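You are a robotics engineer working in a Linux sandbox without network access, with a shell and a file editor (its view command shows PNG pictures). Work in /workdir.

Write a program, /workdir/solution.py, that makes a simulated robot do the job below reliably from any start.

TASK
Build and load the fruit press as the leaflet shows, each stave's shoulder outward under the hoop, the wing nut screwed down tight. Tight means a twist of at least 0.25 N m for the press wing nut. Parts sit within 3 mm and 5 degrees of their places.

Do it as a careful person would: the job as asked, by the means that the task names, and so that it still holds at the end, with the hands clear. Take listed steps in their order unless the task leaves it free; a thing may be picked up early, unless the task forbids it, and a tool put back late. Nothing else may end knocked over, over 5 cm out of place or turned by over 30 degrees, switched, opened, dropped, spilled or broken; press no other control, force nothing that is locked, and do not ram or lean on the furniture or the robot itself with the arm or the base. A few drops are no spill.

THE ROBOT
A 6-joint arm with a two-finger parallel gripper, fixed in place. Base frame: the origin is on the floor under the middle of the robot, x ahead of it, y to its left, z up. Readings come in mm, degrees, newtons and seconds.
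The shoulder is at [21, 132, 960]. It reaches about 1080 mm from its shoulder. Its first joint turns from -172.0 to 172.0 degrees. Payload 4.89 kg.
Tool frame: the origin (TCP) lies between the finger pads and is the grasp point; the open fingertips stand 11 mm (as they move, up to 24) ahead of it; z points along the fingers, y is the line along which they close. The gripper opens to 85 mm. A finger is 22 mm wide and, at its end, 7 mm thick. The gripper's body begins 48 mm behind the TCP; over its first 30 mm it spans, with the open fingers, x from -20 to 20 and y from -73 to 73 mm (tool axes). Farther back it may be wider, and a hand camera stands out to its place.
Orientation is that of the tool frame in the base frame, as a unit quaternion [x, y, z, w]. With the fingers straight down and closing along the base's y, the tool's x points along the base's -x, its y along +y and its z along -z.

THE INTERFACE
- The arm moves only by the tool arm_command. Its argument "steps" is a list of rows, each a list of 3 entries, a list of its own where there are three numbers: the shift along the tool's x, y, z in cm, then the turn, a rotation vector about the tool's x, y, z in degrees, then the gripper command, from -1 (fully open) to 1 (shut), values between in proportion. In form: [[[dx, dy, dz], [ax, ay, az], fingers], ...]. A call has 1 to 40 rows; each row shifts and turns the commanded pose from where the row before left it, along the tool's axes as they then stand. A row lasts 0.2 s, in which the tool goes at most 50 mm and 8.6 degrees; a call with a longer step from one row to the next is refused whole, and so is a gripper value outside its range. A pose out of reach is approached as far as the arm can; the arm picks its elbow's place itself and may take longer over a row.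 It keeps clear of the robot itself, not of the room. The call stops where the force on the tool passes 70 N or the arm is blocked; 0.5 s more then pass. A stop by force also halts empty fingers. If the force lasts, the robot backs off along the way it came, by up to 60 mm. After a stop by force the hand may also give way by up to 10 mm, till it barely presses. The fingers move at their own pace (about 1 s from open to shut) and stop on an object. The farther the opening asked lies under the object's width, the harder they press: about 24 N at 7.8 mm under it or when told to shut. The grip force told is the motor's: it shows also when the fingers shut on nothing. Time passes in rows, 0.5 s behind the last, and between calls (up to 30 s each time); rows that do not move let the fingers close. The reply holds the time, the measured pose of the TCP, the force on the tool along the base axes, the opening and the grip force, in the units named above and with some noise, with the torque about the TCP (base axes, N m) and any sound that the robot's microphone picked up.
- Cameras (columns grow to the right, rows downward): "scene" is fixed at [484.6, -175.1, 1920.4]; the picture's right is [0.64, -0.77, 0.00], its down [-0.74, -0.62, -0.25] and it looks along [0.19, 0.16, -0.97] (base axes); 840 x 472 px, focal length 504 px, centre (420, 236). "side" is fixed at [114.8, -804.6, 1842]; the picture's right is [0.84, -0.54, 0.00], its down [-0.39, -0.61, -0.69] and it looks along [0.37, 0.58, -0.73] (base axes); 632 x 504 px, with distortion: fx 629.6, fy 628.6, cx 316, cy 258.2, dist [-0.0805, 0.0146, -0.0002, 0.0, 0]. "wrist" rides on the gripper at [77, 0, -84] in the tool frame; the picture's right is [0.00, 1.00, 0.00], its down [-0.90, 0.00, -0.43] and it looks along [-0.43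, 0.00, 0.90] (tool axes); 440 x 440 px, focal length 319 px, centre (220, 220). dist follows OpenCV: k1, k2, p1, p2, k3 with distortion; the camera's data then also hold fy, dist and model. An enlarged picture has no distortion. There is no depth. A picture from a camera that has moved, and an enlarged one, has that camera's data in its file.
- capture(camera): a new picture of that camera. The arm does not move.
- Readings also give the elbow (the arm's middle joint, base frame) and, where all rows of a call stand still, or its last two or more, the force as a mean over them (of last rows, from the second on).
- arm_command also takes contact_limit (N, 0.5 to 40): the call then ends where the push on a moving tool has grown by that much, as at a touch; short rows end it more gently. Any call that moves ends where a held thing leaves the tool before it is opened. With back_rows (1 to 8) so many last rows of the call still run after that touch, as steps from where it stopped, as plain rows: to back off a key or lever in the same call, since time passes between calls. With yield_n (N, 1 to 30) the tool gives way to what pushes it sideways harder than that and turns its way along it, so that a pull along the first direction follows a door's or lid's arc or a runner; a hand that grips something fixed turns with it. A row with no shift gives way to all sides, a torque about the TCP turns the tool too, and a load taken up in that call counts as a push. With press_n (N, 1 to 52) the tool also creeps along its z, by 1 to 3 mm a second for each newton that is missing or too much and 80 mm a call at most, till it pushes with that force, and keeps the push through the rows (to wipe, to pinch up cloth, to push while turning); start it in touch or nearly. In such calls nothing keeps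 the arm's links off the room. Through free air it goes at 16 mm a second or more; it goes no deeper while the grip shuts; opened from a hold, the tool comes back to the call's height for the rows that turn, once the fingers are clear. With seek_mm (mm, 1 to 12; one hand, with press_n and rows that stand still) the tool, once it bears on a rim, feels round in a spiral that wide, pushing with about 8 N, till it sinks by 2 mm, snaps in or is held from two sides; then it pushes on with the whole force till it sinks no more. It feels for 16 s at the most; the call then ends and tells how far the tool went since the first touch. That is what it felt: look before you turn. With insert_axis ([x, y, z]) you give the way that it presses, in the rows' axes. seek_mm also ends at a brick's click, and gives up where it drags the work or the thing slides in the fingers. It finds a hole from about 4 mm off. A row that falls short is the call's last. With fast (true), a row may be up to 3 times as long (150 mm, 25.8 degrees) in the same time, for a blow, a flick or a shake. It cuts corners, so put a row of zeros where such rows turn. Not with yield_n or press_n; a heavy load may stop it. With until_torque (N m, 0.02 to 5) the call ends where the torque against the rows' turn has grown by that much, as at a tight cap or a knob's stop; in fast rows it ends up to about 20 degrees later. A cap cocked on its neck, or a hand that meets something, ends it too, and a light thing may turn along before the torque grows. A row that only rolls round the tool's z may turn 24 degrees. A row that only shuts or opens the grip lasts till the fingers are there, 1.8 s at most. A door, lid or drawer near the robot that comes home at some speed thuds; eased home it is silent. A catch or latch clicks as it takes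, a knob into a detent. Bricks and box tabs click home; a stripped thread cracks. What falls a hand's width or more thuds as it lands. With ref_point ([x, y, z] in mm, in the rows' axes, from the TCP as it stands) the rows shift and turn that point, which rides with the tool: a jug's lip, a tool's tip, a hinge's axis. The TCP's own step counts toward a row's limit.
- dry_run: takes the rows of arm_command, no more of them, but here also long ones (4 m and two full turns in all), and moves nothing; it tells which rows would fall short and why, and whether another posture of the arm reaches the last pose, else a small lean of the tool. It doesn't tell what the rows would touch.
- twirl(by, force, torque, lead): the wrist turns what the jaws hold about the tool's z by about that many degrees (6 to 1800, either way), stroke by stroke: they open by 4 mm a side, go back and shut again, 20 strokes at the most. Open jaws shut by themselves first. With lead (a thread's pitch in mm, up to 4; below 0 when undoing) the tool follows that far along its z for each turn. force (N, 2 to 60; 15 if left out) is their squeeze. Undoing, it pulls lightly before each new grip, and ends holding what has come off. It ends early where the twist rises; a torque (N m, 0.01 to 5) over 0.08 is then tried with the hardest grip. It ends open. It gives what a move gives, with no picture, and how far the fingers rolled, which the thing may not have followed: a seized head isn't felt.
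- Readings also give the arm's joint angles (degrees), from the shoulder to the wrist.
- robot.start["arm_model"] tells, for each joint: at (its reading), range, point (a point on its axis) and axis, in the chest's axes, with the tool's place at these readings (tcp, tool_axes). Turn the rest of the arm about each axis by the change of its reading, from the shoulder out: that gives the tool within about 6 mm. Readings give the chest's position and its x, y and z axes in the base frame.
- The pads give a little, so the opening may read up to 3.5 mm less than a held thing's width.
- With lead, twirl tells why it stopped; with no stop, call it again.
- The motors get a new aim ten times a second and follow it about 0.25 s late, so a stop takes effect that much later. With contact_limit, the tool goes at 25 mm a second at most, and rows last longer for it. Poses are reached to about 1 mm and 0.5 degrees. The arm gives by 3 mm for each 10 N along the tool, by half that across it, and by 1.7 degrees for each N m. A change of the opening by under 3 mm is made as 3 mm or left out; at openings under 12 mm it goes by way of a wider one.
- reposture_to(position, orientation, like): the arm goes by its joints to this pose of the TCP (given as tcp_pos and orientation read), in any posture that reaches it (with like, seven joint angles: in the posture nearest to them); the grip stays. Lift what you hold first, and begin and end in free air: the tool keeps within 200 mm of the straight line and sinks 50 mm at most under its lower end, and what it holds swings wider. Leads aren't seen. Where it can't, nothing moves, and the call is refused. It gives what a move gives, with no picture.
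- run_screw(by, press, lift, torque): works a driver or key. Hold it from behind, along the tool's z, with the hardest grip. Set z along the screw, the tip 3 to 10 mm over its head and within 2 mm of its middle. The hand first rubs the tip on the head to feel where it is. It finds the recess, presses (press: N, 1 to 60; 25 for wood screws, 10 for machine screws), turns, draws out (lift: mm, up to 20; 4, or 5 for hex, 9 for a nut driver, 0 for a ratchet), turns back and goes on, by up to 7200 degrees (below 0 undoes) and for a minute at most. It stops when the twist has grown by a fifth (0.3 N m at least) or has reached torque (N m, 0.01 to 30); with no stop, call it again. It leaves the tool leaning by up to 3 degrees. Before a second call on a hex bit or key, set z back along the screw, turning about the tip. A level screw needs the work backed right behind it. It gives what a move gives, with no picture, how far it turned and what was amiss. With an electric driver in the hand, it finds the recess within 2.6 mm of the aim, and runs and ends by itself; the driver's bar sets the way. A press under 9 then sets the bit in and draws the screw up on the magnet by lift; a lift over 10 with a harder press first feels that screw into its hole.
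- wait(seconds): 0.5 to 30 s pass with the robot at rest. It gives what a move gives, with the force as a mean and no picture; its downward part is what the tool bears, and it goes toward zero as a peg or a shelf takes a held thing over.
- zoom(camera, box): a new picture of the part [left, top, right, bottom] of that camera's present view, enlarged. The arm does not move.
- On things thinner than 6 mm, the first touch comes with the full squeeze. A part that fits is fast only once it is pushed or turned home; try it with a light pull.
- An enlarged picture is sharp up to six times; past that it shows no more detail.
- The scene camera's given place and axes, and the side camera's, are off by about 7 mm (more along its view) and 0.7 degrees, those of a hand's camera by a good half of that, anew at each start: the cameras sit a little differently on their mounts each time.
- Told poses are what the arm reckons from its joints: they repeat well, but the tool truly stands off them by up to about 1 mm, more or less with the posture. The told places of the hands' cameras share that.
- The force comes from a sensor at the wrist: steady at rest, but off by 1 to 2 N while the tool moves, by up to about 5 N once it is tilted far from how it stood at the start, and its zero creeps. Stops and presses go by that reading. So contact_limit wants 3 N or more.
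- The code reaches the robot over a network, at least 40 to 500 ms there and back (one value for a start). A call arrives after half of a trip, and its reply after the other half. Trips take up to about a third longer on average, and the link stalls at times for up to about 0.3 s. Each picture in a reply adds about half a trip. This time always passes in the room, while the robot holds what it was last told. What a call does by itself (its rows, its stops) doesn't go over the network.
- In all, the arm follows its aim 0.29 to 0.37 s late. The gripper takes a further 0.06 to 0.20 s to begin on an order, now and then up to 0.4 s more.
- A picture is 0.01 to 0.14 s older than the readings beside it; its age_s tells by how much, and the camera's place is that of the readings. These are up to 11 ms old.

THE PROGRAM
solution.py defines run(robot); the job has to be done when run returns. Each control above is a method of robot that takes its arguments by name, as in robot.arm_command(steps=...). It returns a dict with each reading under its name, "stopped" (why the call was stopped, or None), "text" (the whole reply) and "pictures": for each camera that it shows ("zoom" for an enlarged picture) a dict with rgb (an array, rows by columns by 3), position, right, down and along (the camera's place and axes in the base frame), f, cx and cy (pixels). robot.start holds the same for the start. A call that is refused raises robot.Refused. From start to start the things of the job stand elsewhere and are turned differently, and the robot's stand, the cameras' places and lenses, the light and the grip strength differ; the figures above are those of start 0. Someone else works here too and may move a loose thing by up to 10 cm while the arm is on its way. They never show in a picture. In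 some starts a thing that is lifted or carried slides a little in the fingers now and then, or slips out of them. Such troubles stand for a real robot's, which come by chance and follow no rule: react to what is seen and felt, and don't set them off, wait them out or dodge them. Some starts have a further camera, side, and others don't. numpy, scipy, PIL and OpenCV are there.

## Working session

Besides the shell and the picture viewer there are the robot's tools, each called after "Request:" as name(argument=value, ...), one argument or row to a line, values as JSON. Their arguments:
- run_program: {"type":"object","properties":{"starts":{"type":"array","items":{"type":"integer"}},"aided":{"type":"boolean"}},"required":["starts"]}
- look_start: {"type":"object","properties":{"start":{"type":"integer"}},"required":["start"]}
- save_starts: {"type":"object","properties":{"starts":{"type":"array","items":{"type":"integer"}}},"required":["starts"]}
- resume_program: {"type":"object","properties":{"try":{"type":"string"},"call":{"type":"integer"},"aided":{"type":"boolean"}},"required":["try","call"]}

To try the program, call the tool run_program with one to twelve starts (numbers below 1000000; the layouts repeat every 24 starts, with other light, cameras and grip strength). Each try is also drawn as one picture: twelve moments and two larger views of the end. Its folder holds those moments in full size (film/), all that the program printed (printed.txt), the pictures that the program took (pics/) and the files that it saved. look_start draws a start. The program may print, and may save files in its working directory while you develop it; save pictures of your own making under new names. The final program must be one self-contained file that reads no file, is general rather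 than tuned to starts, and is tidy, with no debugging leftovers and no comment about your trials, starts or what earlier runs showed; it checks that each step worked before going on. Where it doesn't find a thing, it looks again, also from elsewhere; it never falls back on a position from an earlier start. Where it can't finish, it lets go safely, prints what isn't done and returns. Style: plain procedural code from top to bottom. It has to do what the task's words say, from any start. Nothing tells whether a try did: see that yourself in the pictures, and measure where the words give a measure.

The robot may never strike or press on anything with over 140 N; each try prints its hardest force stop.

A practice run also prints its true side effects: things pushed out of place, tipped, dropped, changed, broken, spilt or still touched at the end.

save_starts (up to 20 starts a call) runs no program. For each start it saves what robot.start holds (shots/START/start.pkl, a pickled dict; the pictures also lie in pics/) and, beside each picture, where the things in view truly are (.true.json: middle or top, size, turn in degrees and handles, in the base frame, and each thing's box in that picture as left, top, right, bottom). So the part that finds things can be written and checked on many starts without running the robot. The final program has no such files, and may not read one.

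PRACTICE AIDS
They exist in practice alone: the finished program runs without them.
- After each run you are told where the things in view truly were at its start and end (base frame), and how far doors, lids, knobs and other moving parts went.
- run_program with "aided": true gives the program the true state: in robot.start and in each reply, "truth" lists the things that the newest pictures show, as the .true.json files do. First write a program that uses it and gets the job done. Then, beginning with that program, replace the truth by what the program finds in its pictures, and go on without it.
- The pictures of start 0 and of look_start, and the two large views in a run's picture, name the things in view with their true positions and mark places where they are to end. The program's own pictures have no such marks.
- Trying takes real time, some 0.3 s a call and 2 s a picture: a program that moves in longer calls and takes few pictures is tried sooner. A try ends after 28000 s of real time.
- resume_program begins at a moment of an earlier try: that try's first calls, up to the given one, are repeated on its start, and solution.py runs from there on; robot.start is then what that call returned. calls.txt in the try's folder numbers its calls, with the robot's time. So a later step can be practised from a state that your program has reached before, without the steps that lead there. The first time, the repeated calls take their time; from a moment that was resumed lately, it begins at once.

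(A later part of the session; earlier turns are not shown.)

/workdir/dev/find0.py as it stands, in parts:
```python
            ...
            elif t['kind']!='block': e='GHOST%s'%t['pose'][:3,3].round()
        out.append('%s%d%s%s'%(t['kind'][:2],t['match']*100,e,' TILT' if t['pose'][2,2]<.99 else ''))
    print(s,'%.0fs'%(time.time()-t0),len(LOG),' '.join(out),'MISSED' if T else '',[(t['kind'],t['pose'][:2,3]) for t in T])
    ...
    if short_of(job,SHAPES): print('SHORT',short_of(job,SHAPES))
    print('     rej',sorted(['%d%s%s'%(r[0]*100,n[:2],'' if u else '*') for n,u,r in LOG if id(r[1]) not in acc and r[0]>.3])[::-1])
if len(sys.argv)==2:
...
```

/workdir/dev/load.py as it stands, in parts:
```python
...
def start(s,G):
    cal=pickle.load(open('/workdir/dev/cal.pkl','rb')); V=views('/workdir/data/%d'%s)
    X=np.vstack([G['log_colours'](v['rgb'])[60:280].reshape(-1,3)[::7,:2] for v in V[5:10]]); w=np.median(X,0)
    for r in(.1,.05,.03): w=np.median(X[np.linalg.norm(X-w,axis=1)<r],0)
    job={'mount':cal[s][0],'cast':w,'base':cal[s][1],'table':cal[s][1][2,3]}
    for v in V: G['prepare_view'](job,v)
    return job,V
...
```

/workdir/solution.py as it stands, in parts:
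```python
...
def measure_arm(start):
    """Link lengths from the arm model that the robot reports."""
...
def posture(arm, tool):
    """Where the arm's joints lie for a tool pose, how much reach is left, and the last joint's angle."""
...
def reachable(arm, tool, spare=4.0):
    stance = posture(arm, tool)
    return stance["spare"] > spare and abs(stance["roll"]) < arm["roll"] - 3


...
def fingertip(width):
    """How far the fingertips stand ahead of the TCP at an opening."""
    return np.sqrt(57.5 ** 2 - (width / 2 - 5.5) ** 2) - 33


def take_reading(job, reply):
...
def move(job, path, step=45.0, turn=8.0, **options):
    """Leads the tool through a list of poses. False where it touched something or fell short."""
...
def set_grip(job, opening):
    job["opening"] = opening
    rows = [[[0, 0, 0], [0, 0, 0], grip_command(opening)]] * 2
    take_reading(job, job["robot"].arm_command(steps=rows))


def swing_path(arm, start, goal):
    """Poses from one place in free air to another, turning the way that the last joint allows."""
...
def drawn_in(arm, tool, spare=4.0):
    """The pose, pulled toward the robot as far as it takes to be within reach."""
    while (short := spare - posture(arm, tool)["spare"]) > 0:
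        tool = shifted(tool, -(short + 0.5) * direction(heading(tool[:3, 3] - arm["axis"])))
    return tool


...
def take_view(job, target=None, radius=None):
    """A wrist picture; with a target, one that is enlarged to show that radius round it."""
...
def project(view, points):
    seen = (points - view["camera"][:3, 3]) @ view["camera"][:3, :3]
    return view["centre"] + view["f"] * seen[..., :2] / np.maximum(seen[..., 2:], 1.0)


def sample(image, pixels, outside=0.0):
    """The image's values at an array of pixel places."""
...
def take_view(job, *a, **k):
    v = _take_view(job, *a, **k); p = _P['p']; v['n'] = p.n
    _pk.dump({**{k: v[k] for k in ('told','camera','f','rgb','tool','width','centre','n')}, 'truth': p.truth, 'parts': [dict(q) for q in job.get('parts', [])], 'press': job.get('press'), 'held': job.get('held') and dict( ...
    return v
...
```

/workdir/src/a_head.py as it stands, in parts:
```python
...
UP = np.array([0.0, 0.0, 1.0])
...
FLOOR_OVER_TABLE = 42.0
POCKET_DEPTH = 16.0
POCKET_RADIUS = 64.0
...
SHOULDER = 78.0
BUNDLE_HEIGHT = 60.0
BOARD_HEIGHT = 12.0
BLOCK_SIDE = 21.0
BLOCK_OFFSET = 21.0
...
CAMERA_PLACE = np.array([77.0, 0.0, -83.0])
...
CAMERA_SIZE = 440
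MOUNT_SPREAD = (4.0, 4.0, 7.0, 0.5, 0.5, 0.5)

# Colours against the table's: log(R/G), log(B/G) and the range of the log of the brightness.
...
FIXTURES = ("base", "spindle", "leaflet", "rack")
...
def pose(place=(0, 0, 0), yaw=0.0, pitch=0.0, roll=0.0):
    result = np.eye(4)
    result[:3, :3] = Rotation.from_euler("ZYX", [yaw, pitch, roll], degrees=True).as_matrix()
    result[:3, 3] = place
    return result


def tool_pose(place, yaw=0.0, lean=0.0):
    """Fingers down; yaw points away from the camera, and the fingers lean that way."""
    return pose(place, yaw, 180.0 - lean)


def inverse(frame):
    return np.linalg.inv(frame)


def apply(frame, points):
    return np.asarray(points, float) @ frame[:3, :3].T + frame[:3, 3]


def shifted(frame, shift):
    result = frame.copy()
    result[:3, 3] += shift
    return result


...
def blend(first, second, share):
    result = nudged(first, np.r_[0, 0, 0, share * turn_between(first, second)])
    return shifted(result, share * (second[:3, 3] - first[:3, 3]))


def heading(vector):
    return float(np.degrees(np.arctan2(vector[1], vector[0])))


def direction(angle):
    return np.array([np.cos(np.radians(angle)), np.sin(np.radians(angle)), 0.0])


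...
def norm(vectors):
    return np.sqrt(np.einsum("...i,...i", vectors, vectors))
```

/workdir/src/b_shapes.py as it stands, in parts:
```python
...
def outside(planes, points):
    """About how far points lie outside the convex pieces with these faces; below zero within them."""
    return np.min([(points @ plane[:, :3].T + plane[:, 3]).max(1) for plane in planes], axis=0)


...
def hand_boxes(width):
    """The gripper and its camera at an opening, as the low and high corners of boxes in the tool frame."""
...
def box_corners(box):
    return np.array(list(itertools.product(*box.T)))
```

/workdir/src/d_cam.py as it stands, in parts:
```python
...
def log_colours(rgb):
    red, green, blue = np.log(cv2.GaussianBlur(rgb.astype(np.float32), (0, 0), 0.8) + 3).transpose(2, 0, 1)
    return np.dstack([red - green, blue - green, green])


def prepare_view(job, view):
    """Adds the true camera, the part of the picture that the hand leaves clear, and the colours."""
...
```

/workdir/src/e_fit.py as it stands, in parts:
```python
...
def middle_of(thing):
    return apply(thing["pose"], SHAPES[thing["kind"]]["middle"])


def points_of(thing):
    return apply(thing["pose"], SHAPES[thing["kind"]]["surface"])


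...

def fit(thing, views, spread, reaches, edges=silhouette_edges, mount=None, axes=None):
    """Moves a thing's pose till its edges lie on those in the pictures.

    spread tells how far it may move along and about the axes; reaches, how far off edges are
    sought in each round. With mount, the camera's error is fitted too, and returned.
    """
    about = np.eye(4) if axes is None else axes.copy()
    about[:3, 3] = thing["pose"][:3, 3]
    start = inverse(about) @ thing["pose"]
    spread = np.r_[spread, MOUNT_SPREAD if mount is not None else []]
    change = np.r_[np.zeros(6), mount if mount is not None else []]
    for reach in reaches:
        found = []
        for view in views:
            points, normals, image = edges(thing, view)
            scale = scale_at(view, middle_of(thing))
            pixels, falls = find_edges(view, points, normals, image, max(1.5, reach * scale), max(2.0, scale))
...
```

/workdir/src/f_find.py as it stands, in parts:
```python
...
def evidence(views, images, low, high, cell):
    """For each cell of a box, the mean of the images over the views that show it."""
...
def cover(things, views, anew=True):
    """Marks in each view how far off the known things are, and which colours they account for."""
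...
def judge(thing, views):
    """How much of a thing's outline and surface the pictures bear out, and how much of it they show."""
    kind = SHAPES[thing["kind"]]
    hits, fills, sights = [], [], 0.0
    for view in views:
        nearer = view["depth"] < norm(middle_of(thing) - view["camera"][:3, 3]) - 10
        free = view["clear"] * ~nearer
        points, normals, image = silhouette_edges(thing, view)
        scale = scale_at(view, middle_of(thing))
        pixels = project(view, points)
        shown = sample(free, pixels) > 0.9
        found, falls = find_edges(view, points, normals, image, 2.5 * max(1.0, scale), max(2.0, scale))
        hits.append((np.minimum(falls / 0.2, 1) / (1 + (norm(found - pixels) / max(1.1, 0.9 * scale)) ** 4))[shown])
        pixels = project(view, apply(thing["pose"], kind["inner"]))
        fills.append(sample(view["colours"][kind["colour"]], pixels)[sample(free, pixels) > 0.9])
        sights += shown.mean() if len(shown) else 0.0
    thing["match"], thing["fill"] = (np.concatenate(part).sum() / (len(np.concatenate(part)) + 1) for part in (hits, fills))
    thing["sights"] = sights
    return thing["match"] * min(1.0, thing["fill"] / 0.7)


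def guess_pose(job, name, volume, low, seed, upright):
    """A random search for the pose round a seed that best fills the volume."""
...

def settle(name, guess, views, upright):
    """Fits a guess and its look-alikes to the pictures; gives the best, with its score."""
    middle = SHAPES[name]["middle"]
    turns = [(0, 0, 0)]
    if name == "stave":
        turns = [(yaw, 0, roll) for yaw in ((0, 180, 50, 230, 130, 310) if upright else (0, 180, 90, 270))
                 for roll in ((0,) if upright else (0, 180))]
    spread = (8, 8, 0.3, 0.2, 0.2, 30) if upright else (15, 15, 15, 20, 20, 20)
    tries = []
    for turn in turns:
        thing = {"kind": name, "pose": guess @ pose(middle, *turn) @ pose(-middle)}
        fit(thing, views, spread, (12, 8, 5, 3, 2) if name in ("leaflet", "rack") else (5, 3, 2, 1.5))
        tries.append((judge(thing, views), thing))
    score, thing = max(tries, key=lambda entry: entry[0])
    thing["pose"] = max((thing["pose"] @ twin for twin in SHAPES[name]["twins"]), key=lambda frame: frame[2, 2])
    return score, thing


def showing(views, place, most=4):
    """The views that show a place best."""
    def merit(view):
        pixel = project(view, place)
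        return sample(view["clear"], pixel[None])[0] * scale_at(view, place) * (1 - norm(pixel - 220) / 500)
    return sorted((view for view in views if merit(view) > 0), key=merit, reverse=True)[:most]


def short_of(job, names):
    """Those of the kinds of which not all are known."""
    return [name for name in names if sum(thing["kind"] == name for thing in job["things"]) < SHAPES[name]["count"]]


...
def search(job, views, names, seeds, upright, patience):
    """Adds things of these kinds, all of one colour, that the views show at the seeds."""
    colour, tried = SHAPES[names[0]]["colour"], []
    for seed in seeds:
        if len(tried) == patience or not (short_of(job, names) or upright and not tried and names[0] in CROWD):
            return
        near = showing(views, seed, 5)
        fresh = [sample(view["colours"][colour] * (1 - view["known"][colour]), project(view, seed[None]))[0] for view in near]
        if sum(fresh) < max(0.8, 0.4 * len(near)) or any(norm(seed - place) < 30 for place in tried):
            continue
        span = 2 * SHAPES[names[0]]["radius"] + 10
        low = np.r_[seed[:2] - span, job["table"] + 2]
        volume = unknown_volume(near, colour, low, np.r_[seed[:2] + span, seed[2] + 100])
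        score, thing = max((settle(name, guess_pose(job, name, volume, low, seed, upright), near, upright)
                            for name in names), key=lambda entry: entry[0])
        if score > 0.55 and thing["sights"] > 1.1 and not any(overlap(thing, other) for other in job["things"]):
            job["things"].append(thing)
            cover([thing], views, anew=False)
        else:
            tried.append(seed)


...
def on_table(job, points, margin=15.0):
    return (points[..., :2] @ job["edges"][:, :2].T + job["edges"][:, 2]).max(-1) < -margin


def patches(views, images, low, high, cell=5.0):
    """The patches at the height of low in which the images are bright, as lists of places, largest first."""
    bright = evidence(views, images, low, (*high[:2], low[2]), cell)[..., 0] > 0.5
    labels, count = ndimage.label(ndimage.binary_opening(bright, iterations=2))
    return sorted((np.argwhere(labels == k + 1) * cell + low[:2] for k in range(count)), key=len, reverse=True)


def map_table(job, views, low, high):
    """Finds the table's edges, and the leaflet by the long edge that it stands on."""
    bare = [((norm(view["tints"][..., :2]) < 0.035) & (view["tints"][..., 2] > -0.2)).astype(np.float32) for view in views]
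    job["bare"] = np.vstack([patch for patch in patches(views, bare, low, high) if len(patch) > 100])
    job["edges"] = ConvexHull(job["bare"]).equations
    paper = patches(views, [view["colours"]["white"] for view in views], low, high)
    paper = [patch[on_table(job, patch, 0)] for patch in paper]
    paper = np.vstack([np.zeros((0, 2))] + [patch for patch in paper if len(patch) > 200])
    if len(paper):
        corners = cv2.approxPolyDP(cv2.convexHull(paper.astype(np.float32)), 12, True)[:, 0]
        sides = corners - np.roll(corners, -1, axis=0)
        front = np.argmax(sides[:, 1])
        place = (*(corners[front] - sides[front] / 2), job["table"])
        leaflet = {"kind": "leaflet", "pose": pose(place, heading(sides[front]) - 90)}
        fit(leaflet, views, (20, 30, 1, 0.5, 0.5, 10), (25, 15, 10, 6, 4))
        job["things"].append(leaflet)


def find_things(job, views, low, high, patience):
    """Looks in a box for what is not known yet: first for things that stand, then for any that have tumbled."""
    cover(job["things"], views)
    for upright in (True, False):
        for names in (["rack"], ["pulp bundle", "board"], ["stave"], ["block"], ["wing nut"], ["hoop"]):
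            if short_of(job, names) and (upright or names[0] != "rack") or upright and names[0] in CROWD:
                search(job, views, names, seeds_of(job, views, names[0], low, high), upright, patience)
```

View /workdir/m0.png

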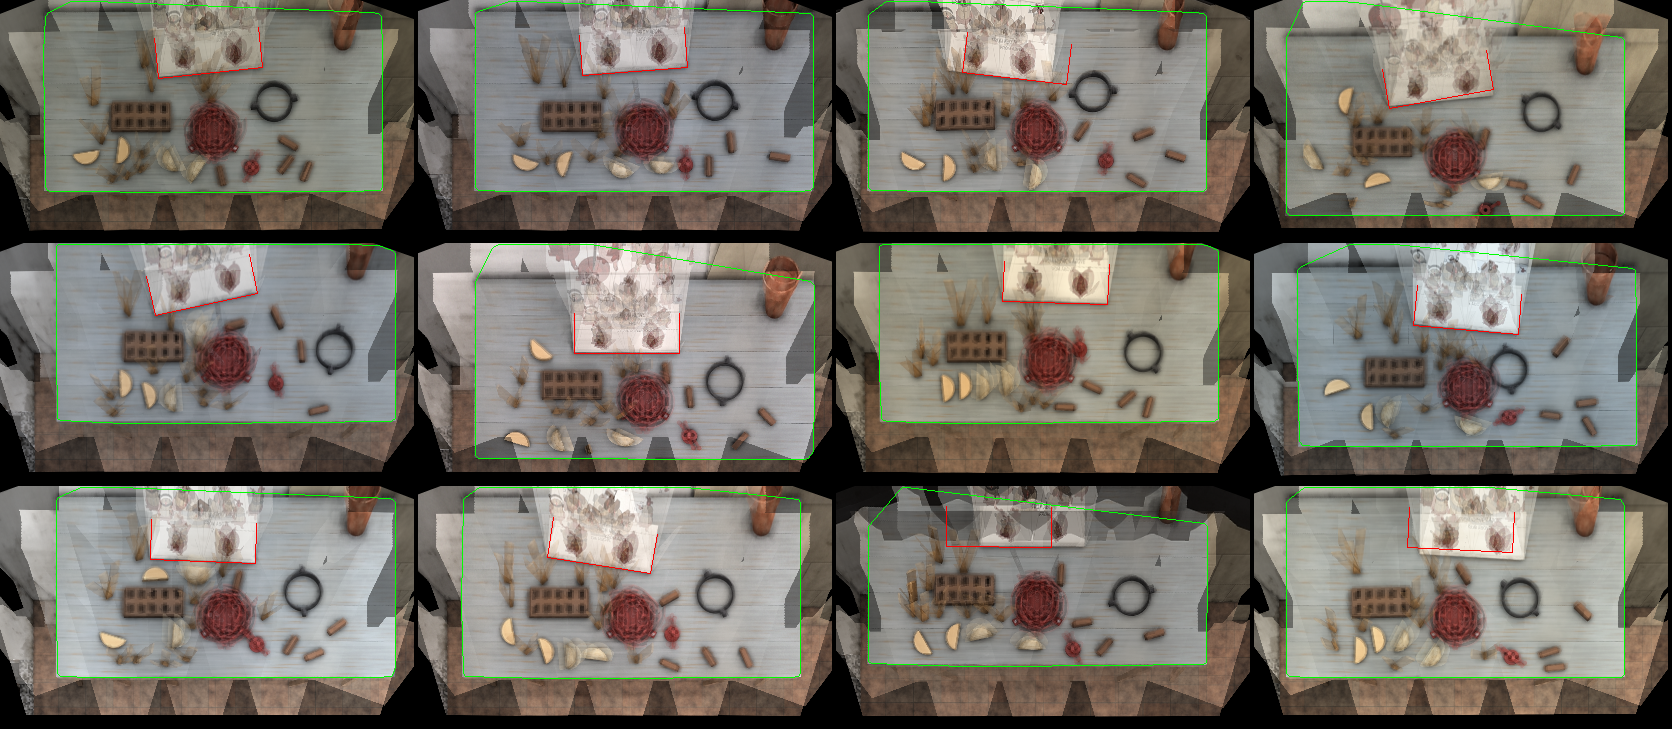

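```bash
cd /workdir && python - <<'E'
s=open('src/f_find.py').read()
s=s.replace('''        leaflet = {"kind": "leaflet", "pose": pose(place, heading(sides[front]) - 90)}
        fit(leaflet, views, (20, 30, 1, 0.5, 0.5, 10), (25, 15, 10, 6, 4))
        job["things"].append(leaflet)
''','''        guess = pose(place, heading(sides[front]) - 90)
        guesses = [guess @ pose((0, offset, 0)) for offset in range(-160, 161, 40)]
        job["things"].append(best_fit("leaflet", guesses, views, (20, 30, 1, 0.5, 0.5, 10), (25, 15, 10, 6, 4)))
''').replace('''    paper = patches(views, [view["colours"]["white"]''','''    cover(job["things"], views)
    paper = patches(views, [view["colours"]["white"]''')
a=s.index('def settle('); b=s.index('def showing(')
s=s[:a]+'''def best_fit(name, guesses, views, spread, reaches):
    """Fits each guess of a thing's pose to the pictures and gives the best outcome."""
    tries = [{"kind": name, "pose": guess} for guess in guesses]
    for thing in tries:
        fit(thing, views, spread, reaches)
        judge(thing, views)
    return max(tries, key=lambda thing: thing["score"])


def settle(name, guess, views, upright):
    """The best fit of a rough pose, or of one that a stave could be mistaken for."""
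    kind, turns = SHAPES[name], [(0, 0, 0)]
    if name == "stave":
        turns = ([(yaw, 0, 0) for yaw in range(0, 360, 45)] if upright else
                 [(yaw, 0, roll) for yaw in range(0, 360, 90) for roll in (0, 180)])
    guesses = [guess @ pose(kind["middle"], *turn) @ pose(-kind["middle"]) for turn in turns]
    thing = best_fit(name, guesses, views, STANDING if upright else TUMBLED,
                     (12, 8, 5, 3, 2) if name == "rack" else (7, 5, 3, 2, 1.5))
    thing["pose"] = max((thing["pose"] @ twin for twin in kind["twins"]), key=lambda frame: frame[2, 2])
    return thing


'''+s[b:]
s=s.replace('''    thing["match"], thing["fill"] = (np.concatenate(part).sum() / (len(np.concatenate(part)) + 1) for part in (hits, fills))
    thing["sights"] = sights
    return thing["match"] * min(1.0, thing["fill"] / 0.7)
''','''    match, fill = (sum(map(np.sum, part)) / (sum(map(len, part)) + 1) for part in (hits, fills))
    thing.update(score=match * min(1.0, fill / 0.7), fill=fill, sights=sights)
    return thing["score"]
''')
s=s.replace('''        score, thing = max((settle(name, guess_pose(job, name, volume, low, seed, upright), near, upright)
                            for name in names), key=lambda entry: entry[0])
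        if score > 0.55 and''','''        thing = max((settle(name, guess_pose(job, name, volume, low, seed, upright), near, upright)
                     for name in names), key=lambda found: found["score"])
        if thing["score"] > 0.5 and''')
s+='''

def look_again(job, views, place):
    """Brings what is known of the loose things round a place up to date."""
    cover(job["things"], views)
    for thing in [thing for thing in job["things"] if is_loose(thing) and norm(middle_of(thing) - place) < 200]:
        upright = thing["pose"][2, 2] > 0.998
        found = best_fit(thing["kind"], [thing["pose"]], views, STANDING if upright else TUMBLED, (4, 2, 1.5, 1))
        if found["sights"] < 1.2:
            continue
        if found["score"] < 0.85 or not thing.get("sure"):
            found = max(found, settle(thing["kind"], thing["pose"], views, upright), key=lambda one: one["score"])
        if found["score"] < 0.8:
            free = best_fit(thing["kind"], [found["pose"]], views, TUMBLED, (7, 5, 3, 2, 1.5))
            found = free if free["score"] > found["score"] + 0.1 else found
        thing.update(found, sure=found["score"] > 0.75)
        if found["score"] < 0.5:
            forget(job, thing)
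    low = np.r_[place[:2] - 170, job["table"] + 2]
    find_things(job, views, low, low + (340, 340, 150), 3)


def is_loose(thing):
    return thing["kind"] not in FIXTURES and "place" not in thing


def forget(job, thing):
    job["things"] = [other for other in job["things"] if other is not thing]
'''
open('src/f_find.py','w').write(s)
s=open('src/e_fit.py').read()
s=s.replace("mount=None, axes=None):","mount=None, about=None):").replace('''    about = np.eye(4) if axes is None else axes.copy()
    about[:3, 3] = thing["pose"][:3, 3]
''','''    about = pose(middle_of(thing)) if about is None else about
''').replace("along and about the axes;","along and round the axes of about;")
open('src/e_fit.py','w').write(s)
s=open('src/a_head.py').read()
s=s.replace("MOUNT_SPREAD = (4.0, 4.0, 7.0, 0.5, 0.5, 0.5)\n",'''
# How far a fit may move a pose, along and round its three axes.
MOUNT_SPREAD = (4.0, 4.0, 7.0, 0.5, 0.5, 0.5)
STANDING = (8.0, 8.0, 0.2, 0.1, 0.1, 30.0)
TUMBLED = (15.0, 15.0, 15.0, 20.0, 20.0, 20.0)
GRIPPED = (3.0, 0.4, 3.0, 0.4, 5.0, 1.0)
''')
open('src/a_head.py','w').write(s)
E
cat > src/g_plan.py <<'E'


# ---------------------------------------------------------------- planning grips and paths

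# For each kind: the axis along which the fingers close, the point between the pads, the width there, a cost.
GRIPS = {
    "pulp bundle": [(0, (-0.6, side * 22, 52), 39.7, 1) for side in (-1, 1)]
                   + [(0, (-1.9, side * 30, 52), 37.2, 0) for side in (-1, 1)] + [(0, (0, 0, 48), 41, 0)],
    "board": [(0, (-0.7, side * 22, 12), 43.2, 1) for side in (-1, 1)]
             + [(0, (-2.1, side * 31, 12), 40.4, 0) for side in (-1, 1)] + [(0, (0, 0, 12), 44.4, 0)],
    "stave": [(0, (-1.8, 0, 94.5), 10, 0), (1, (-2, 0, 92), 29.6, 3), (0, (0, 0, 58), 13.4, 5), (1, (0, 0, 58), 29.6, 5)],
    "hoop": [(1, (side * 85, 0, 12), 14, 0) for side in (-1, 1)],
    "block": [(1, (offset, 0, 22), 21.5, abs(offset) / 15) for offset in (-28, -22, 0, 22, 28)],
    "wing nut": [(1, (0, 0, 22), 36, 0)],
}


def obstacles(job, *ignored):
    return np.vstack([points_of(thing) for thing in job["things"] if not any(thing is other for other in ignored)])


def clearance(job, tool, width, points, held=None):
    """The least gap, up to 25 mm, that the hand, the wrist and a held thing leave to the points and the table."""
    boxes = hand_boxes(width)
    slack = np.repeat([0.0, 4.0], [8, len(boxes) - 8])
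    lowest = tool[2, 3] + np.minimum(boxes[:, 0] * tool[2, :3], boxes[:, 1] * tool[2, :3]).sum(1)
    gaps = [25.0, (lowest[8:] - job["table"]).min() - 8]
    local = apply(inverse(tool), points)
    near = local[np.all((local > boxes[:, 0].min(0) - 25) & (local < boxes[:, 1].max(0) + 25), axis=1)]
    if len(near):
        gaps.append((norm(np.maximum(np.maximum(boxes[:, :1] - near, near - boxes[:, 1:]), 0)).min(1) - slack).min())
    joints = np.vstack([posture(job["arm"], tool)["joints"], apply(tool, (0, 0, -170))])
    high = points[points[:, 2] > joints[:, 2].min() - 95][::2]
    gaps.append(joints[:, 2].min() - job["table"] - 80)
    for a, b in zip(joints, joints[1:]) if len(high) else ():
        share = np.clip((high - a) @ (b - a) / norm(b - a) ** 2, 0, 1)
        gaps.append(norm(high - a - np.outer(share, b - a)).min() - 70)
    if held:
        kind = SHAPES[held["kind"]]
        near = apply(held["grip"], local)
        near = near[norm(near - kind["middle"]) < kind["radius"] + 25]
        if len(near):
            gaps.append(outside(kind["planes"], near).min())
    return min(gaps)


def lowest_finger(tool, width):
    return min(apply(tool, box_corners(box))[:, 2].min() for box in hand_boxes(width)[:8])


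def way_out(tool):
    """The steepest way up that leads along the pads."""
    way = UP - tool[:3, 1] * tool[2, 1]
    return way / norm(way)


def column(job, tool, heights):
    return [drawn_in(job["arm"], shifted(tool, height * way_out(tool))) for height in heights]


def grips_for(job, thing):
    """The ways to take a thing as it lies: the tool's pose in the thing's frame, and more. Cheapest first."""
    grips = []
    for (axis, point, width, cost), lean, side in itertools.product(GRIPS[thing["kind"]], range(-60, 61, 15), (0, 180)):
        frame = tool_pose(point, side + 90 * (axis == 0), lean) @ pose((0, 0, 11 - fingertip(width)))
        tool = thing["pose"] @ frame
        lift = max(0.0, job["table"] + 1.5 - lowest_finger(tool, width))
        if tool[2, 2] < -0.49 and abs(tool[2, 1]) < 0.6 and lift < 13:
            frame = inverse(thing["pose"]) @ shifted(tool, lift * way_out(tool))
            tilt = max(abs(lean), np.degrees(np.arccos(min(1.0, -tool[2, 2]))))
            grips.append({"kind": thing["kind"], "grip": frame, "width": width, "cost": cost + (tilt / 15) ** 1.5})
    return sorted(grips, key=lambda grip: grip["cost"])


def room_to_take(job, thing, grip, points):
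    """The best opening for coming down on a thing, and the gap that the hand then has."""
    tool = thing["pose"] @ grip["grip"]
    if not reachable(job["arm"], shifted(tool, 40 * UP)):
        return 0.0, 0.0
    room, opening = max((min(clearance(job, tool, grip["width"] + extra, points), extra / 2), grip["width"] + extra)
                        for extra in (22, 14, 8))
    for frame in column(job, tool, (25, 50, 80, 110, 140)):
        if room > 0:
            drawn = norm(frame[:2, 3] - tool[:2, 3]) > 1 and abs(tool[2, 1]) < 0.1
            room = min(room, clearance(job, frame, opening, points, grip if drawn else None))
    return room, opening


def room_to_set(job, goal, grip, points):
    """The gap that the hand has when it lets a thing go at a goal."""
    tool = goal @ grip["grip"]
    if not (reachable(job["arm"], tool) and reachable(job["arm"], shifted(tool, 110 * UP))):
        return 0.0
    if lowest_finger(tool, grip["width"]) < job["table"] + 1:
        return 0.0
    return min(clearance(job, shifted(tool, height * UP), grip["width"] + RELEASE, points) for height in (0, 20, 50))


def plan_move(job, thing, goals, *ignored):
    """The cheapest grip that takes a thing and sets it at one of the goals, or None.

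    A goal has a pose and a cost, and may have a cost that depends on which way the camera looks.
    """
    points, best = obstacles(job, thing, *ignored), None
    points = points[np.minimum(norm(points - middle_of(thing)), norm(points - goals[0]["pose"][:3, 3])) < 520]
    for grip in grips_for(job, thing):
        if best and grip["cost"] >= best["total"]:
            break
        room, opening = room_to_take(job, thing, grip, points)
        if room < 1.5:
            continue
        for goal in goals:
            total = grip["cost"] + goal["cost"] + 12 / room + (goal["pose"] @ grip["grip"])[:3, 0] @ goal["facing"]
            if not best or total < best["total"]:
                gap = room_to_set(job, goal["pose"], grip, points)
                if gap > 0.8 and (not best or total + 4 / gap < best["total"]):
                    best = dict(grip, opening=opening, goal=goal, total=total + 4 / gap)
    return best


def free_spots(job, thing):
    """Goals on the bare table where a thing would stand clear of all else, within easy reach."""
    spots = job["bare"][::7]
    reach = norm(spots - job["arm"]["axis"][:2])
    spots = spots[on_table(job, spots, 70) & (reach > 480) & (reach < 800)]
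    others = obstacles(job, thing)[::9, :2]
    room = np.array([norm(others - spot).min() for spot in spots]) - norm(SHAPES[thing["kind"]]["corners"][:, :2]).max()
    costs = norm(spots - middle_of(thing)[:2]) / 150 + 200 / np.clip(room, 1, 80) + 9 * (norm(spots - middle_of(thing)[:2]) < 90)
    goals = []
    while len(goals) < 32 and costs.min() < 20:
        spot, cost = spots[costs.argmin()], costs.min()
        goals += [{"pose": pose((*spot, job["table"]), yaw), "cost": cost, "facing": np.zeros(3)} for yaw in range(0, 360, 45)]
        costs[norm(spots - spot) < 60] = 99
    return goals


def travel(job, goal):
    """Moves the hand to a pose in free air, as low as what stands between allows."""
    points, held = obstacles(job), job["held"]
    width = job["width"] if held else max(job["width"], job["opening"])
    for rise in range(0, 300, 20):
        height = max(job["aim"][2, 3], goal[2, 3]) + rise
        out, back = ([drawn_in(job["arm"], shifted(end, lift * UP)) for lift in np.linspace(0, height - end[2, 3], 4)]
                     for end in (job["aim"], goal))
        across = swing_path(job["arm"], out[-1], back[-1])
        if all(clearance(job, frame, width, points, held) > 16 for frame in across[:-1]):
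            break
    out, back = (way[1:] + way[-1:] if way[-1][2, 3] - way[0][2, 3] > 3 else [] for way in (out, back))
    return move(job, out + across + back[::-1] + [goal])


def look_from(job, target, side, distance, slant=25.5):
    """Takes the camera to where it sees a target from that side of the line from the robot."""
    radial = heading(target - job["arm"]["axis"])
    eye = target + distance * (np.cos(np.radians(slant)) * UP - np.sin(np.radians(slant)) * direction(radial + side))
    while True:
        sight = target - eye
        tool = tool_pose((0, 0, 0), heading(sight), np.degrees(np.arctan2(norm(sight[:2]), -sight[2])) - 25.5)
        tool[:3, 3] = eye - apply(tool, CAMERA_PLACE)
        if posture(job["arm"], tool)["spare"] < 8:
            eye = eye - 10 * direction(radial)
        elif job["things"] and clearance(job, tool, 85, obstacles(job)) < 20:
            eye = eye + 10 * UP
        else:
            break
    job["opening"] = job["opening"] if job["held"] else 85
    return travel(job, tool)
E
sed -i 's/^WOODS = .*/&\nRELEASE = 7.0/' src/a_head.py
cat > src/h_look.py <<'E'


# ---------------------------------------------------------------- looking round

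def find_base(job):
    """Finds the red base from the starting height, and the table's colour round it."""
    height, views = job["tool"][2, 3], []
    for row in ([(590, 170), (620, 0), (590, -170)], [(480, -420), (450, 0), (480, 420)]):
        for x, y in row:
            move(job, swing_path(job["arm"], job["aim"], tool_pose((x, y, height))))
            views.append(take_view(job))
        low = np.array([400, -600, height - 650])
        volume = evidence(views, [view["colours"]["red"] for view in views], low, low + (700, 1200, 400), 10.0) ** 2
        radii = norm(np.stack(np.mgrid[-12:13, -12:13], axis=-1)) * 10
        disc = np.where(radii < 92, 1.0, -0.5 * (radii < 120)) / np.sum(radii < 92)
        response = cv2.filter2D(np.ascontiguousarray(volume), -1, disc)
        if response.max() > 0.4:
            break
    else:
        return None
    top = low + 10 * np.array(np.unravel_index(response.argmax(), response.shape))
    ring = top + [radius * direction(angle) for radius in range(130, 260, 8) for angle in range(0, 360, 3)] - 45 * UP
    tints = np.vstack([sample(log_colours(view["rgb"]), project(view, ring))[sample(view["clear"], project(view, ring)) > 0.9]
                       for view in views])[:, :2]
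    job["cast"] = np.median(tints, axis=0)
    for radius in (0.1, 0.05, 0.03):
        job["cast"] = np.median(tints[norm(tints - job["cast"]) < radius], axis=0)
    cover([], [prepare_view(job, view) for view in views])
    guesses = [pose(top - 45 * UP, yaw) for yaw in range(0, 360, 30)]
    return best_fit("base", guesses, views, (30, 30, 30, 0.01, 0.01, 20), (20, 14, 9, 6, 4))


def calibrate(job, base):
    """Measures the base and the error of the camera's mount from all sides."""
    job["table"] = base["pose"][2, 3]
    spindle = {"kind": "spindle", "pose": base["pose"] @ pose(FLOOR_OVER_TABLE * UP)}
    job["things"], views = [base, spindle], []
    top = apply(base["pose"], 55 * UP)
    for side, distance, slant in ((100, 300, 25.5), (0, 380, 6), (0, 290, 25.5), (0, 310, 48), (-80, 300, 25.5), (-155, 300, 25.5)):
        look_from(job, top, side, distance, slant)
        views.append(take_view(job, top, 115))
    mount = fit(base, views, (20, 20, 20, 0.01, 0.01, 5), (12, 8, 6, 4, 3), mount=job["mount"])
    job["mount"] = fit(base, views, (20, 20, 20, 0.01, 0.01, 5), (3, 2, 2, 1.5, 1, 1, 0.7, 0.7), top_edges, mount)
    job["table"] = base["pose"][2, 3]
    job["press"] = spindle["pose"] = base["pose"] @ pose(FLOOR_OVER_TABLE * UP)
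    cover([], views)
    return judge(base, views) > 0.45


def survey(job, side=0.0):
    """Looks over the whole table from a side, and notes what is on it."""
    middle, views = np.r_[job["press"][:2, 3], job["table"]], []
    for x, turn, row in ((-70, 20, range(-520, 601, 220)), (170, -20, range(580, -521, -220))):
        for y in row:
            look_from(job, middle + (x, y, 0), side + turn, 440)
            views.append(take_view(job))
    low, high = middle + (-330, -750, 0), middle + (460, 800, 150)
    job["things"] = [thing for thing in job["things"] if not is_loose(thing)]
    if "edges" not in job:
        map_table(job, views, low, high)
    find_things(job, views, low + 2 * UP, high, 8)


def inspect(job, place, sides=(-50, 50)):
    """Looks at a place from near by."""
    target, views = np.r_[place[:2], max(place[2], job["table"] + 45)], []
    for side in sides:
        look_from(job, target, side, 280)
        views.append(take_view(job))
    look_again(job, views, place)
    return views
E
cat > src/i_steps.py <<'E'


# ---------------------------------------------------------------- taking and setting down

def holding(job):
    """Whether the fingers are as far apart as the held thing is wide."""
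    if job["held"] and abs(job["width"] - job["held"]["width"] + 0.5) > 4.5:
        job["held"] = None
    return job["held"] is not None


def held_pose(job):
    return job["tool"] @ inverse(job["held"]["grip"])


def measure_held(job):
    """Finds how the held thing sits between the fingers."""
    view = take_view(job)
    thing = {"kind": job["held"]["kind"], "pose": held_pose(job)}
    pads = job["tool"] @ pose((0, 0, fingertip(job["width"]) - 8))
    fit(thing, [view], GRIPPED, (8, 6, 4, 2, 1.5, 1), about=pads)
    cover([], [view])
    if judge(thing, [view]) > 0.4:
        job["held"]["grip"] = inverse(thing["pose"]) @ job["tool"]
    return thing["score"]


def trimmed(job, goal, point):
    """The goal, shifted by as much as a point that rides with the tool lags behind its aim."""
    return shifted(goal, (apply(job["aim"], point) - apply(job["tool"], point)).clip(-2, 2))


def take(job, thing, plan):
    """Grips a thing and lifts it. False where it wasn't there or didn't stay in the hand."""
    tool = thing["pose"] @ plan["grip"]
    job["opening"] = 85
    above = column(job, tool, (25, 50, 80, 110, 140))
    job["opening"] = plan["opening"]
    travel(job, above[2])
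    view = take_view(job)
    cover([other for other in job["things"] if other is not thing], [view])
    found = best_fit(thing["kind"], [thing["pose"]], [view], (2, 2, 0.1, 0.1, 0.1, 3), (3, 2, 1))
    if found["sights"] > 0.25 and found["score"] < 0.4:
        return False
    if found["score"] > 0.6 and found["sights"] > 0.5:
        thing["pose"] = blend(thing["pose"], found["pose"], 0.5)
    tool = thing["pose"] @ plan["grip"]
    move(job, column(job, tool, (50, 30)), step=20)
    if not move(job, [trimmed(job, tool, np.zeros(3))], step=5, contact_limit=6):
        move(job, above, step=20)
        return False
    set_grip(job, 0)
    job["held"] = dict(plan)
    if not holding(job):
        set_grip(job, plan["opening"])
        move(job, above, step=20)
        return False
    forget(job, thing)
    move(job, column(job, tool, (5, 15)) + above[:3], step=25)
    return holding(job)


def let_go(job):
    """Opens the fingers a little and draws the hand up; gives the thing as it was left."""
    thing = {"kind": job["held"]["kind"], "pose": held_pose(job)}
    set_grip(job, job["width"] + RELEASE)
    job["held"] = None
    job["things"].append(thing)
    move(job, column(job, job["aim"], (8, 20, 40, 70, 100)), step=20)
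    return thing


def lower(job, goal, entry, force):
    """Lowers the held thing on to a goal till it bears. Gives how high it then is over the goal."""
    tool = goal @ job["held"]["grip"]
    foot = inverse(job["held"]["grip"])[:3, 3]
    if move(job, [shifted(tool, (entry + 25) * UP)], step=20):
        if move(job, [trimmed(job, shifted(tool, (entry + 6) * UP), foot)], step=5, contact_limit=force):
            tool = trimmed(job, tool, foot)
            move(job, [shifted(tool, (entry + 3) * UP), shifted(tool, -6 * UP)], step=2, contact_limit=force)
    return held_pose(job)[2, 3] - goal[2, 3] if holding(job) else np.inf


def set_down(job, goal):
    """Carries the held thing to a goal and leaves it there. Gives the thing, or None where it was lost."""
    name = job["held"]["kind"]
    entry = ENTRY.get(name, 0.0) if "place" in goal else 0.0
    for shift in [(0, 0, 0), (0, 0, 0), (1.5, 0, 0), (-1.5, 0, 0), (0, 2, 0), (0, -2, 0)]:
        travel(job, shifted(goal["pose"] @ job["held"]["grip"], (entry + 45) * UP))
        if not holding(job):
            return None
        measure_held(job)
        height = lower(job, goal["pose"] @ pose(shift), entry, 6)
        if not holding(job):
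            return None
        if height < 4:
            return let_go(job)
    return None


def carry_out(job, thing, plan):
    origin = middle_of(thing)
    if not take(job, thing, plan):
        return False
    measure_held(job)
    thing = set_down(job, plan["goal"])
    if thing and "place" in plan["goal"]:
        thing["place"] = plan["goal"]["place"]
        view = take_view(job)
    return thing is not None


# ---------------------------------------------------------------- the leaflet's steps

ENTRY = {"pulp bundle": POCKET_DEPTH, "stave": POCKET_DEPTH, "hoop": 25.0}


def leaflet_steps():
    """Each step's words, its kind of part, and the places of the parts in the press's frame."""
    pile = BUNDLE_HEIGHT + BOARD_HEIGHT
    return [
        ("the pulp bundles in the basket", "pulp bundle", [pose(29.5 * direction(yaw), yaw) for yaw in (90, 270)]),
        ("the boards on the bundles", "board", [pose(31 * direction(yaw) + BUNDLE_HEIGHT * UP, yaw) for yaw in (90, 270)]),
        ("the staves in their pockets", "stave", [pose(POCKET_RADIUS * direction(yaw), yaw) for yaw in range(18, 360, 36)]),
        ("the hoop on the shoulders", "hoop", [pose(SHOULDER * UP, 90)]),
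        ("the lower blocks", "block", [pose((side * BLOCK_OFFSET, 0, pile), 90) for side in (1, -1)]),
        ("the upper blocks", "block", [pose((0, side * BLOCK_OFFSET, pile + BLOCK_SIDE)) for side in (1, -1)]),
    ]


def open_goals(job, step):
    """The goals for the places of a step that are still empty."""
    words, name, places = step
    filled = [thing["place"][1] for thing in job["things"] if thing.get("place", [None])[0] == words]
    goals = []
    for index, place in enumerate(places):
        if index in filled:
            continue
        frame, cost, facing = job["press"] @ place, 0.0, np.zeros(3)
        if name == "stave":
            before, after = ((index + side) % len(places) in filled for side in (-1, 1))
            cost, facing = 1.0 - 0.7 * (before or after), 0.5 * (int(before) - int(after)) * frame[:3, 1]
        goals += [{"pose": frame @ pose(yaw=yaw), "cost": cost + 0.5, "facing": facing, "place": (words, index)}
                  for yaw in ((0, 180) if name in ("hoop", "block") else (0,))]
    return sorted(goals, key=lambda goal: goal["cost"])


def make_way(job, thing, goals):
    """A plan that sets a thing, or one that is in its way, down on a free spot."""
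    spots = free_spots(job, thing)
    near = sorted((other for other in job["things"] if is_loose(other) and other is not thing
                   and norm(middle_of(other) - middle_of(thing)) < 170),
                  key=lambda other: norm(middle_of(other) - middle_of(thing)))
    blockers = [other for other in near if plan_move(job, thing, goals, other)]
    for mover in [thing] + blockers + near:
        spots = free_spots(job, mover)
        if spots and (plan := plan_move(job, mover, spots)):
            return mover, plan
    return thing, None


def do_step(job, step):
    """Fills the places of one step. False where it had to give up."""
    name, surveys = step[1], 0
    for _ in range(12 + 4 * len(step[2])):
        goals = open_goals(job, step)
        if not goals:
            return True
        loose = [thing for thing in job["things"] if thing["kind"] == name and is_loose(thing)]
        if not loose:
            surveys += 1
            if surveys > 4:
                return False
            survey(job, (0, 40, -40)[surveys % 3])
            continue
        thing = min(loose, key=lambda one: 1000 * one.get("tries", 0) - norm(middle_of(one) - job["arm"]["axis"]))
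        thing["tries"] = thing.get("tries", 0) + 1
        inspect(job, middle_of(thing))
        if not any(thing is other for other in job["things"]):
            continue
        plan = plan_move(job, thing, goals)
        if not plan and (thing["tries"] > 1 or len(loose) == 1):
            thing, plan = make_way(job, thing, goals)
        if plan:
            carry_out(job, thing, plan)
            if job["held"]:
                return False
    return not open_goals(job, step)


def begin(robot):
    job = {"robot": robot, "arm": measure_arm(robot.start), "opening": 85.0, "mount": np.zeros(6),
           "cast": np.zeros(2), "things": [], "held": None, "chance": np.random.default_rng(0)}
    take_reading(job, robot.start)
    job["aim"] = job["tool"]
    return job


def run(robot):
    job = begin(robot)
    base = find_base(job)
    if not base or not calibrate(job, base):
        print("Not done: the press was not found.")
        return
    survey(job)
    for step in leaflet_steps():
        if not do_step(job, step):
            print("Not done:", step[0])
            return
E
cat > dev/tail.py <<'E'


# ======================= development wrapper =======================
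import pickle as _pk, time as _time, copy as _copy
np.set_printoptions(suppress=True, precision=1, linewidth=200)
_P = {'depth': 0}
class _Proxy:
    def __init__(s, robot): s._r = robot; s.start = robot.start; s.Refused = robot.Refused; s.n = 0; s.t = 0; s.truth = robot.start.get('truth'); s.log = open('calls.log', 'w')
    def __getattr__(s, name):
        def call(**kw):
            r = getattr(s._r, name)(**kw); s.n += 1; s.t = r.get('time_s') or s.t
            if 'truth' in r: s.truth = r['truth']
            known = ('text','truth','pictures','stopped','chest axes','chest position','elbow','joint angles','orientation','time_s','tcp_pos','ft_force','wrist_torque','grip_width','finger_force',"joints allow a turn about the tool's z of",'taken')
            a = {k: (len(v) if k == 'steps' else v) for k, v in kw.items()}
            st = (r.get('stopped') or '').replace('the force on the tool changed by as much as was asked', 'TOUCH').replace("; the commanded pose now lies on the row's line, as far along as the tool got", '')
            ex = {k: v for k, v in r.items() if k not in known} or ''
            s.log.write('#%d %s %s t%s p%s F%s T%s w%s/%s %s %s\n' % (s.n, name[:4], a, r.get('time_s'), r.get('tcp_pos'), r.get('ft_force'), r.get('wrist_torque'), r.get('grip_width'), r.get('finger_force'), st, ex)); s.log.flush()
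            if ex or (st and 'TOUCH' not in st): _log('!!', st, ex, r.get('tcp_pos'), 'w', r.get('grip_width'))
            return r
        return call
def _log(*a):
    if 'p' in _P: _P['f'].write('#%d t%d ' % (_P['p'].n, _P['p'].t) + ' '.join(str(x) for x in a) + '\n'); _P['f'].flush()
def _e(T): return '%s%s' % (T[:3, 3], Rotation.from_matrix(T[:3, :3]).as_euler('ZYX', degrees=True))
def _t(t): return t and '%s %s s%.2f f%.2f v%.1f' % (t['kind'], _e(t['pose']), t.get('score', -1), t.get('fill', -1), t.get('sights', -1))
def _state(job): return _copy.deepcopy({k: v for k, v in job.items() if k != 'robot'})
def _wrap(name, after):
    f = globals().get(name)
    if not f: return
    def g(job, *a, **k):
        before = _copy.deepcopy(job['held']) if isinstance(job, dict) and 'held' in job else None
        n = len(job.get('things', [])); t0 = _time.process_time()
        r = f(job, *a, **k); _P['dt'] = _time.process_time() - t0; after(job, r, before, *a); return r
    globals()[name] = g
def _view(job, v, b, *a):
    p = _P['p']; v['n'] = p.n
    _pk.dump({**{k: v[k] for k in ('told','camera','f','rgb','tool','width','centre','n')}, 'truth': p.truth, 'job': {k: x for k, x in _state(job).items() if k != 'bare' or 'bare' not in _P}}, open('v%04d.pkl' % p.n, 'wb'))
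    if 'bare' in job: _P['bare'] = 1
_wrap('take_view', _view)
_wrap('calibrate', lambda job, r, b, base: _log('calibrate', r, _t(base), job['mount']))
_wrap('survey', lambda job, r, b, *a: _log('survey %.0fs' % _P['dt'], 'short', short_of(job, SHAPES), ' '.join('%s%d' % (t['kind'][:2], 100 * t.get('score', 0)) for t in job['things'] if 'place' not in t)))
_wrap('inspect', lambda job, r, b, place, *a: _log('inspect %.0fs' % _P['dt'], place[:2].round(), [v['n'] for v in r], ' '.join('%s%d' % (t['kind'][:2], 100 * t.get('score', 0)) for t in sorted(job['things'], key=lambda t: norm(middle_of(t) - place)) if is_loose(t) and norm(middle_of(t) - place) < 170), 'short', short_of(job, SHAPES)))
def _plan(p): return 'grip %s w%.0f o%.0f c%.1f -> %s' % (_e(p['grip']), p['width'], p['opening'], p['total'], p['goal'].get('place', (0, _e(p['goal']['pose'])))[1])
_wrap('take', lambda job, r, b, t, p: _log('TAKE', r, _t(t), _plan(p), 'w', job['width']))
def _held(job, r, b, *a):
    if job['held'] and b: d = inverse(job['held']['grip']) @ b['grip']; _log('  held s%.2f' % r, 'foot', inverse(job['held']['grip'])[:3, 3] - inverse(b['grip'])[:3, 3], Rotation.from_matrix(d[:3, :3]).as_rotvec(degrees=True), 'w', job['width'])
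    else: _log('  held', r)
_wrap('measure_held', _held)
_wrap('lower', lambda job, r, b, goal, *a: _log('  lower h%.1f' % r, job['held'] and _e(inverse(goal) @ held_pose(job)), 'F', job['force']))
_wrap('make_way', lambda job, r, b, *a: _log('make_way %.0fs' % _P['dt'], _t(r[0]), bool(r[1])))
_wrap('do_step', lambda job, r, b, step: (_log('STEP', step[0], r), _pk.dump(_state(job), open('state_%04d.pkl' % _P['p'].n, 'wb'))))
for _n in ('check_place', 'screw_down', 'start_nut', 'recover', 'check_press', 'put_aside'):
    _wrap(_n, lambda job, r, b, *a, _n=_n: _log(' ', _n, r if not isinstance(r, dict) else _t(r), *[_t(x) for x in a if isinstance(x, dict) and 'kind' in x and 'pose' in x]))
_run = run
def run(robot):
    _P['f'] = open('log.txt', 'w'); _P['p'] = _Proxy(robot)
    try: (globals().get('_test') or _run)(_P['p'])
    finally: _log('END cpu %.0f' % _time.process_time())
E
cat > build.sh <<'E'
#!/bin/bash
cd /workdir; if [ "$1" = final ]; then cat src/*.py > solution.py; else cat src/*.py dev/tail.py $@ > solution.py; fi
python -c "import ast;ast.parse(open('solution.py').read())" && python -m pyflakes solution.py 2>/dev/null; wc -l solution.py
E
chmod +x build.sh; ./build.sh
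python - <<'E'
s=open('/workdir/dev/find0.py').read()
s=s.replace("t['match']*100","t['score']*100").replace("r[0]*100","r['score']*100").replace("id(r[1])","id(r)").replace("r[0]>.3","r['score']>.35")
open('/workdir/dev/find0.py','w').write(s)
E
cd dev;  (python find0.py 24 25 26 27 28 29 > /tmp/a & python find0.py 30 31 32 33 34 35 > /tmp/b; wait; cat /tmp/a /tmp/b | grep -v rej)
```

```text
1272 solution.py
24 13s 33 le62 ra89 bo91 pu89 pu94 bo93 st96 st65(2,1,0;9) st89 st89 st90 st93 st88 st90 st91 st90 bl93 bl91 bl94 bl89 wi92 ho75  []
25 12s 32 le63 ra88 bo97 bo96 pu93 pu94 st94 st88 st83 st91 st86 st89 st88 st92 st91 st90 bl95 bl95 bl95 bl91 wi92 ho65  []
26 12s 31 le76 ra86 bo96 bo94 pu89 pu90 st86 st90 st93 st93 st94 st90 st78 st94 st84 st82 bl96 bl94 bl94 bl92 wi91 ho76  []
27 13s 33 le54 ra85 bo84 pu90 pu88 bo87 st86 st85 st94 st86 st79 st87 st90 st84 st82 st83 bl92 bl93 bl91 bl92 wi89 ho66  []
28 12s 29 le53 ra86 bo92 bo87 pu88 pu89 st90 st69 st85 st88 st85 st84 st82 st65 st88 st89 bl91 bl82 bl82 bl78 wi90 ho69  []
29 14s 39 le70 ra87 bo94 pu89 bo95 pu92 st66 st94 st94 st90 st94 st89 st94 st93 st88 bl95 bl95 bl90 bl91 wi92 ho60 st60GHOST[1027. -670.  847.] TILT MISSED [('stave', array([473., 127.]))]
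30 16s 38 le62 ra87 bo90 bo92 pu89 pu90 st86 st90 st82 st62 st92 st89 st91 st88 st89 bl91 bl89 bl88 bl89 wi92 ho59 st55GHOST[1059.   28.  804.] TILT MISSED [('stave', array([920.,  16.]))]
31 12s 34 le69 ra64 bo87 bo79 pu76 pu74 st80(-0,2,0;15) st66 st77 st74 st75 st75 st75 st62 st70 st66 bl90 bl80 bl67 bl82 wi63 ho53  []
32 15s 48 le67 ra84 bo89 pu82 bo97 st86 st84 st87 st87 st84 st86 st89 st84 st83 st84 bl85 bl90 bl90 bl86 wi80 ho59 bo50 TILT pu51GHOST[923. -32. 787.] TILT MISSED [('pulp bundle', array([926.,  17.]))]
33 11s 34 le43 ra90 bo90 bo95 pu79 pu89 bo50 st80(9,-1,-0;-172) st92 st89 st86 st85 st85 st84 st92 st87 st92 bl93 bl93 bl94 bl89 wi91 ho67  []
34 12s 30 le14 ra75 bo91 bo92 pu92 pu90 st93 st93 st71 st85 st93 st92 st88 st87 st85 st86 bl92 bl85 bl91 bl92 wi86 ho61  []
35 12s 31 le12 ra86 bo93 bo94 pu80 pu83 st91 st81 st83 st93 st88 st79 st89 st82 st93 st94 bl92 bl90 bl90 bl89 wi92 ho64  []
```

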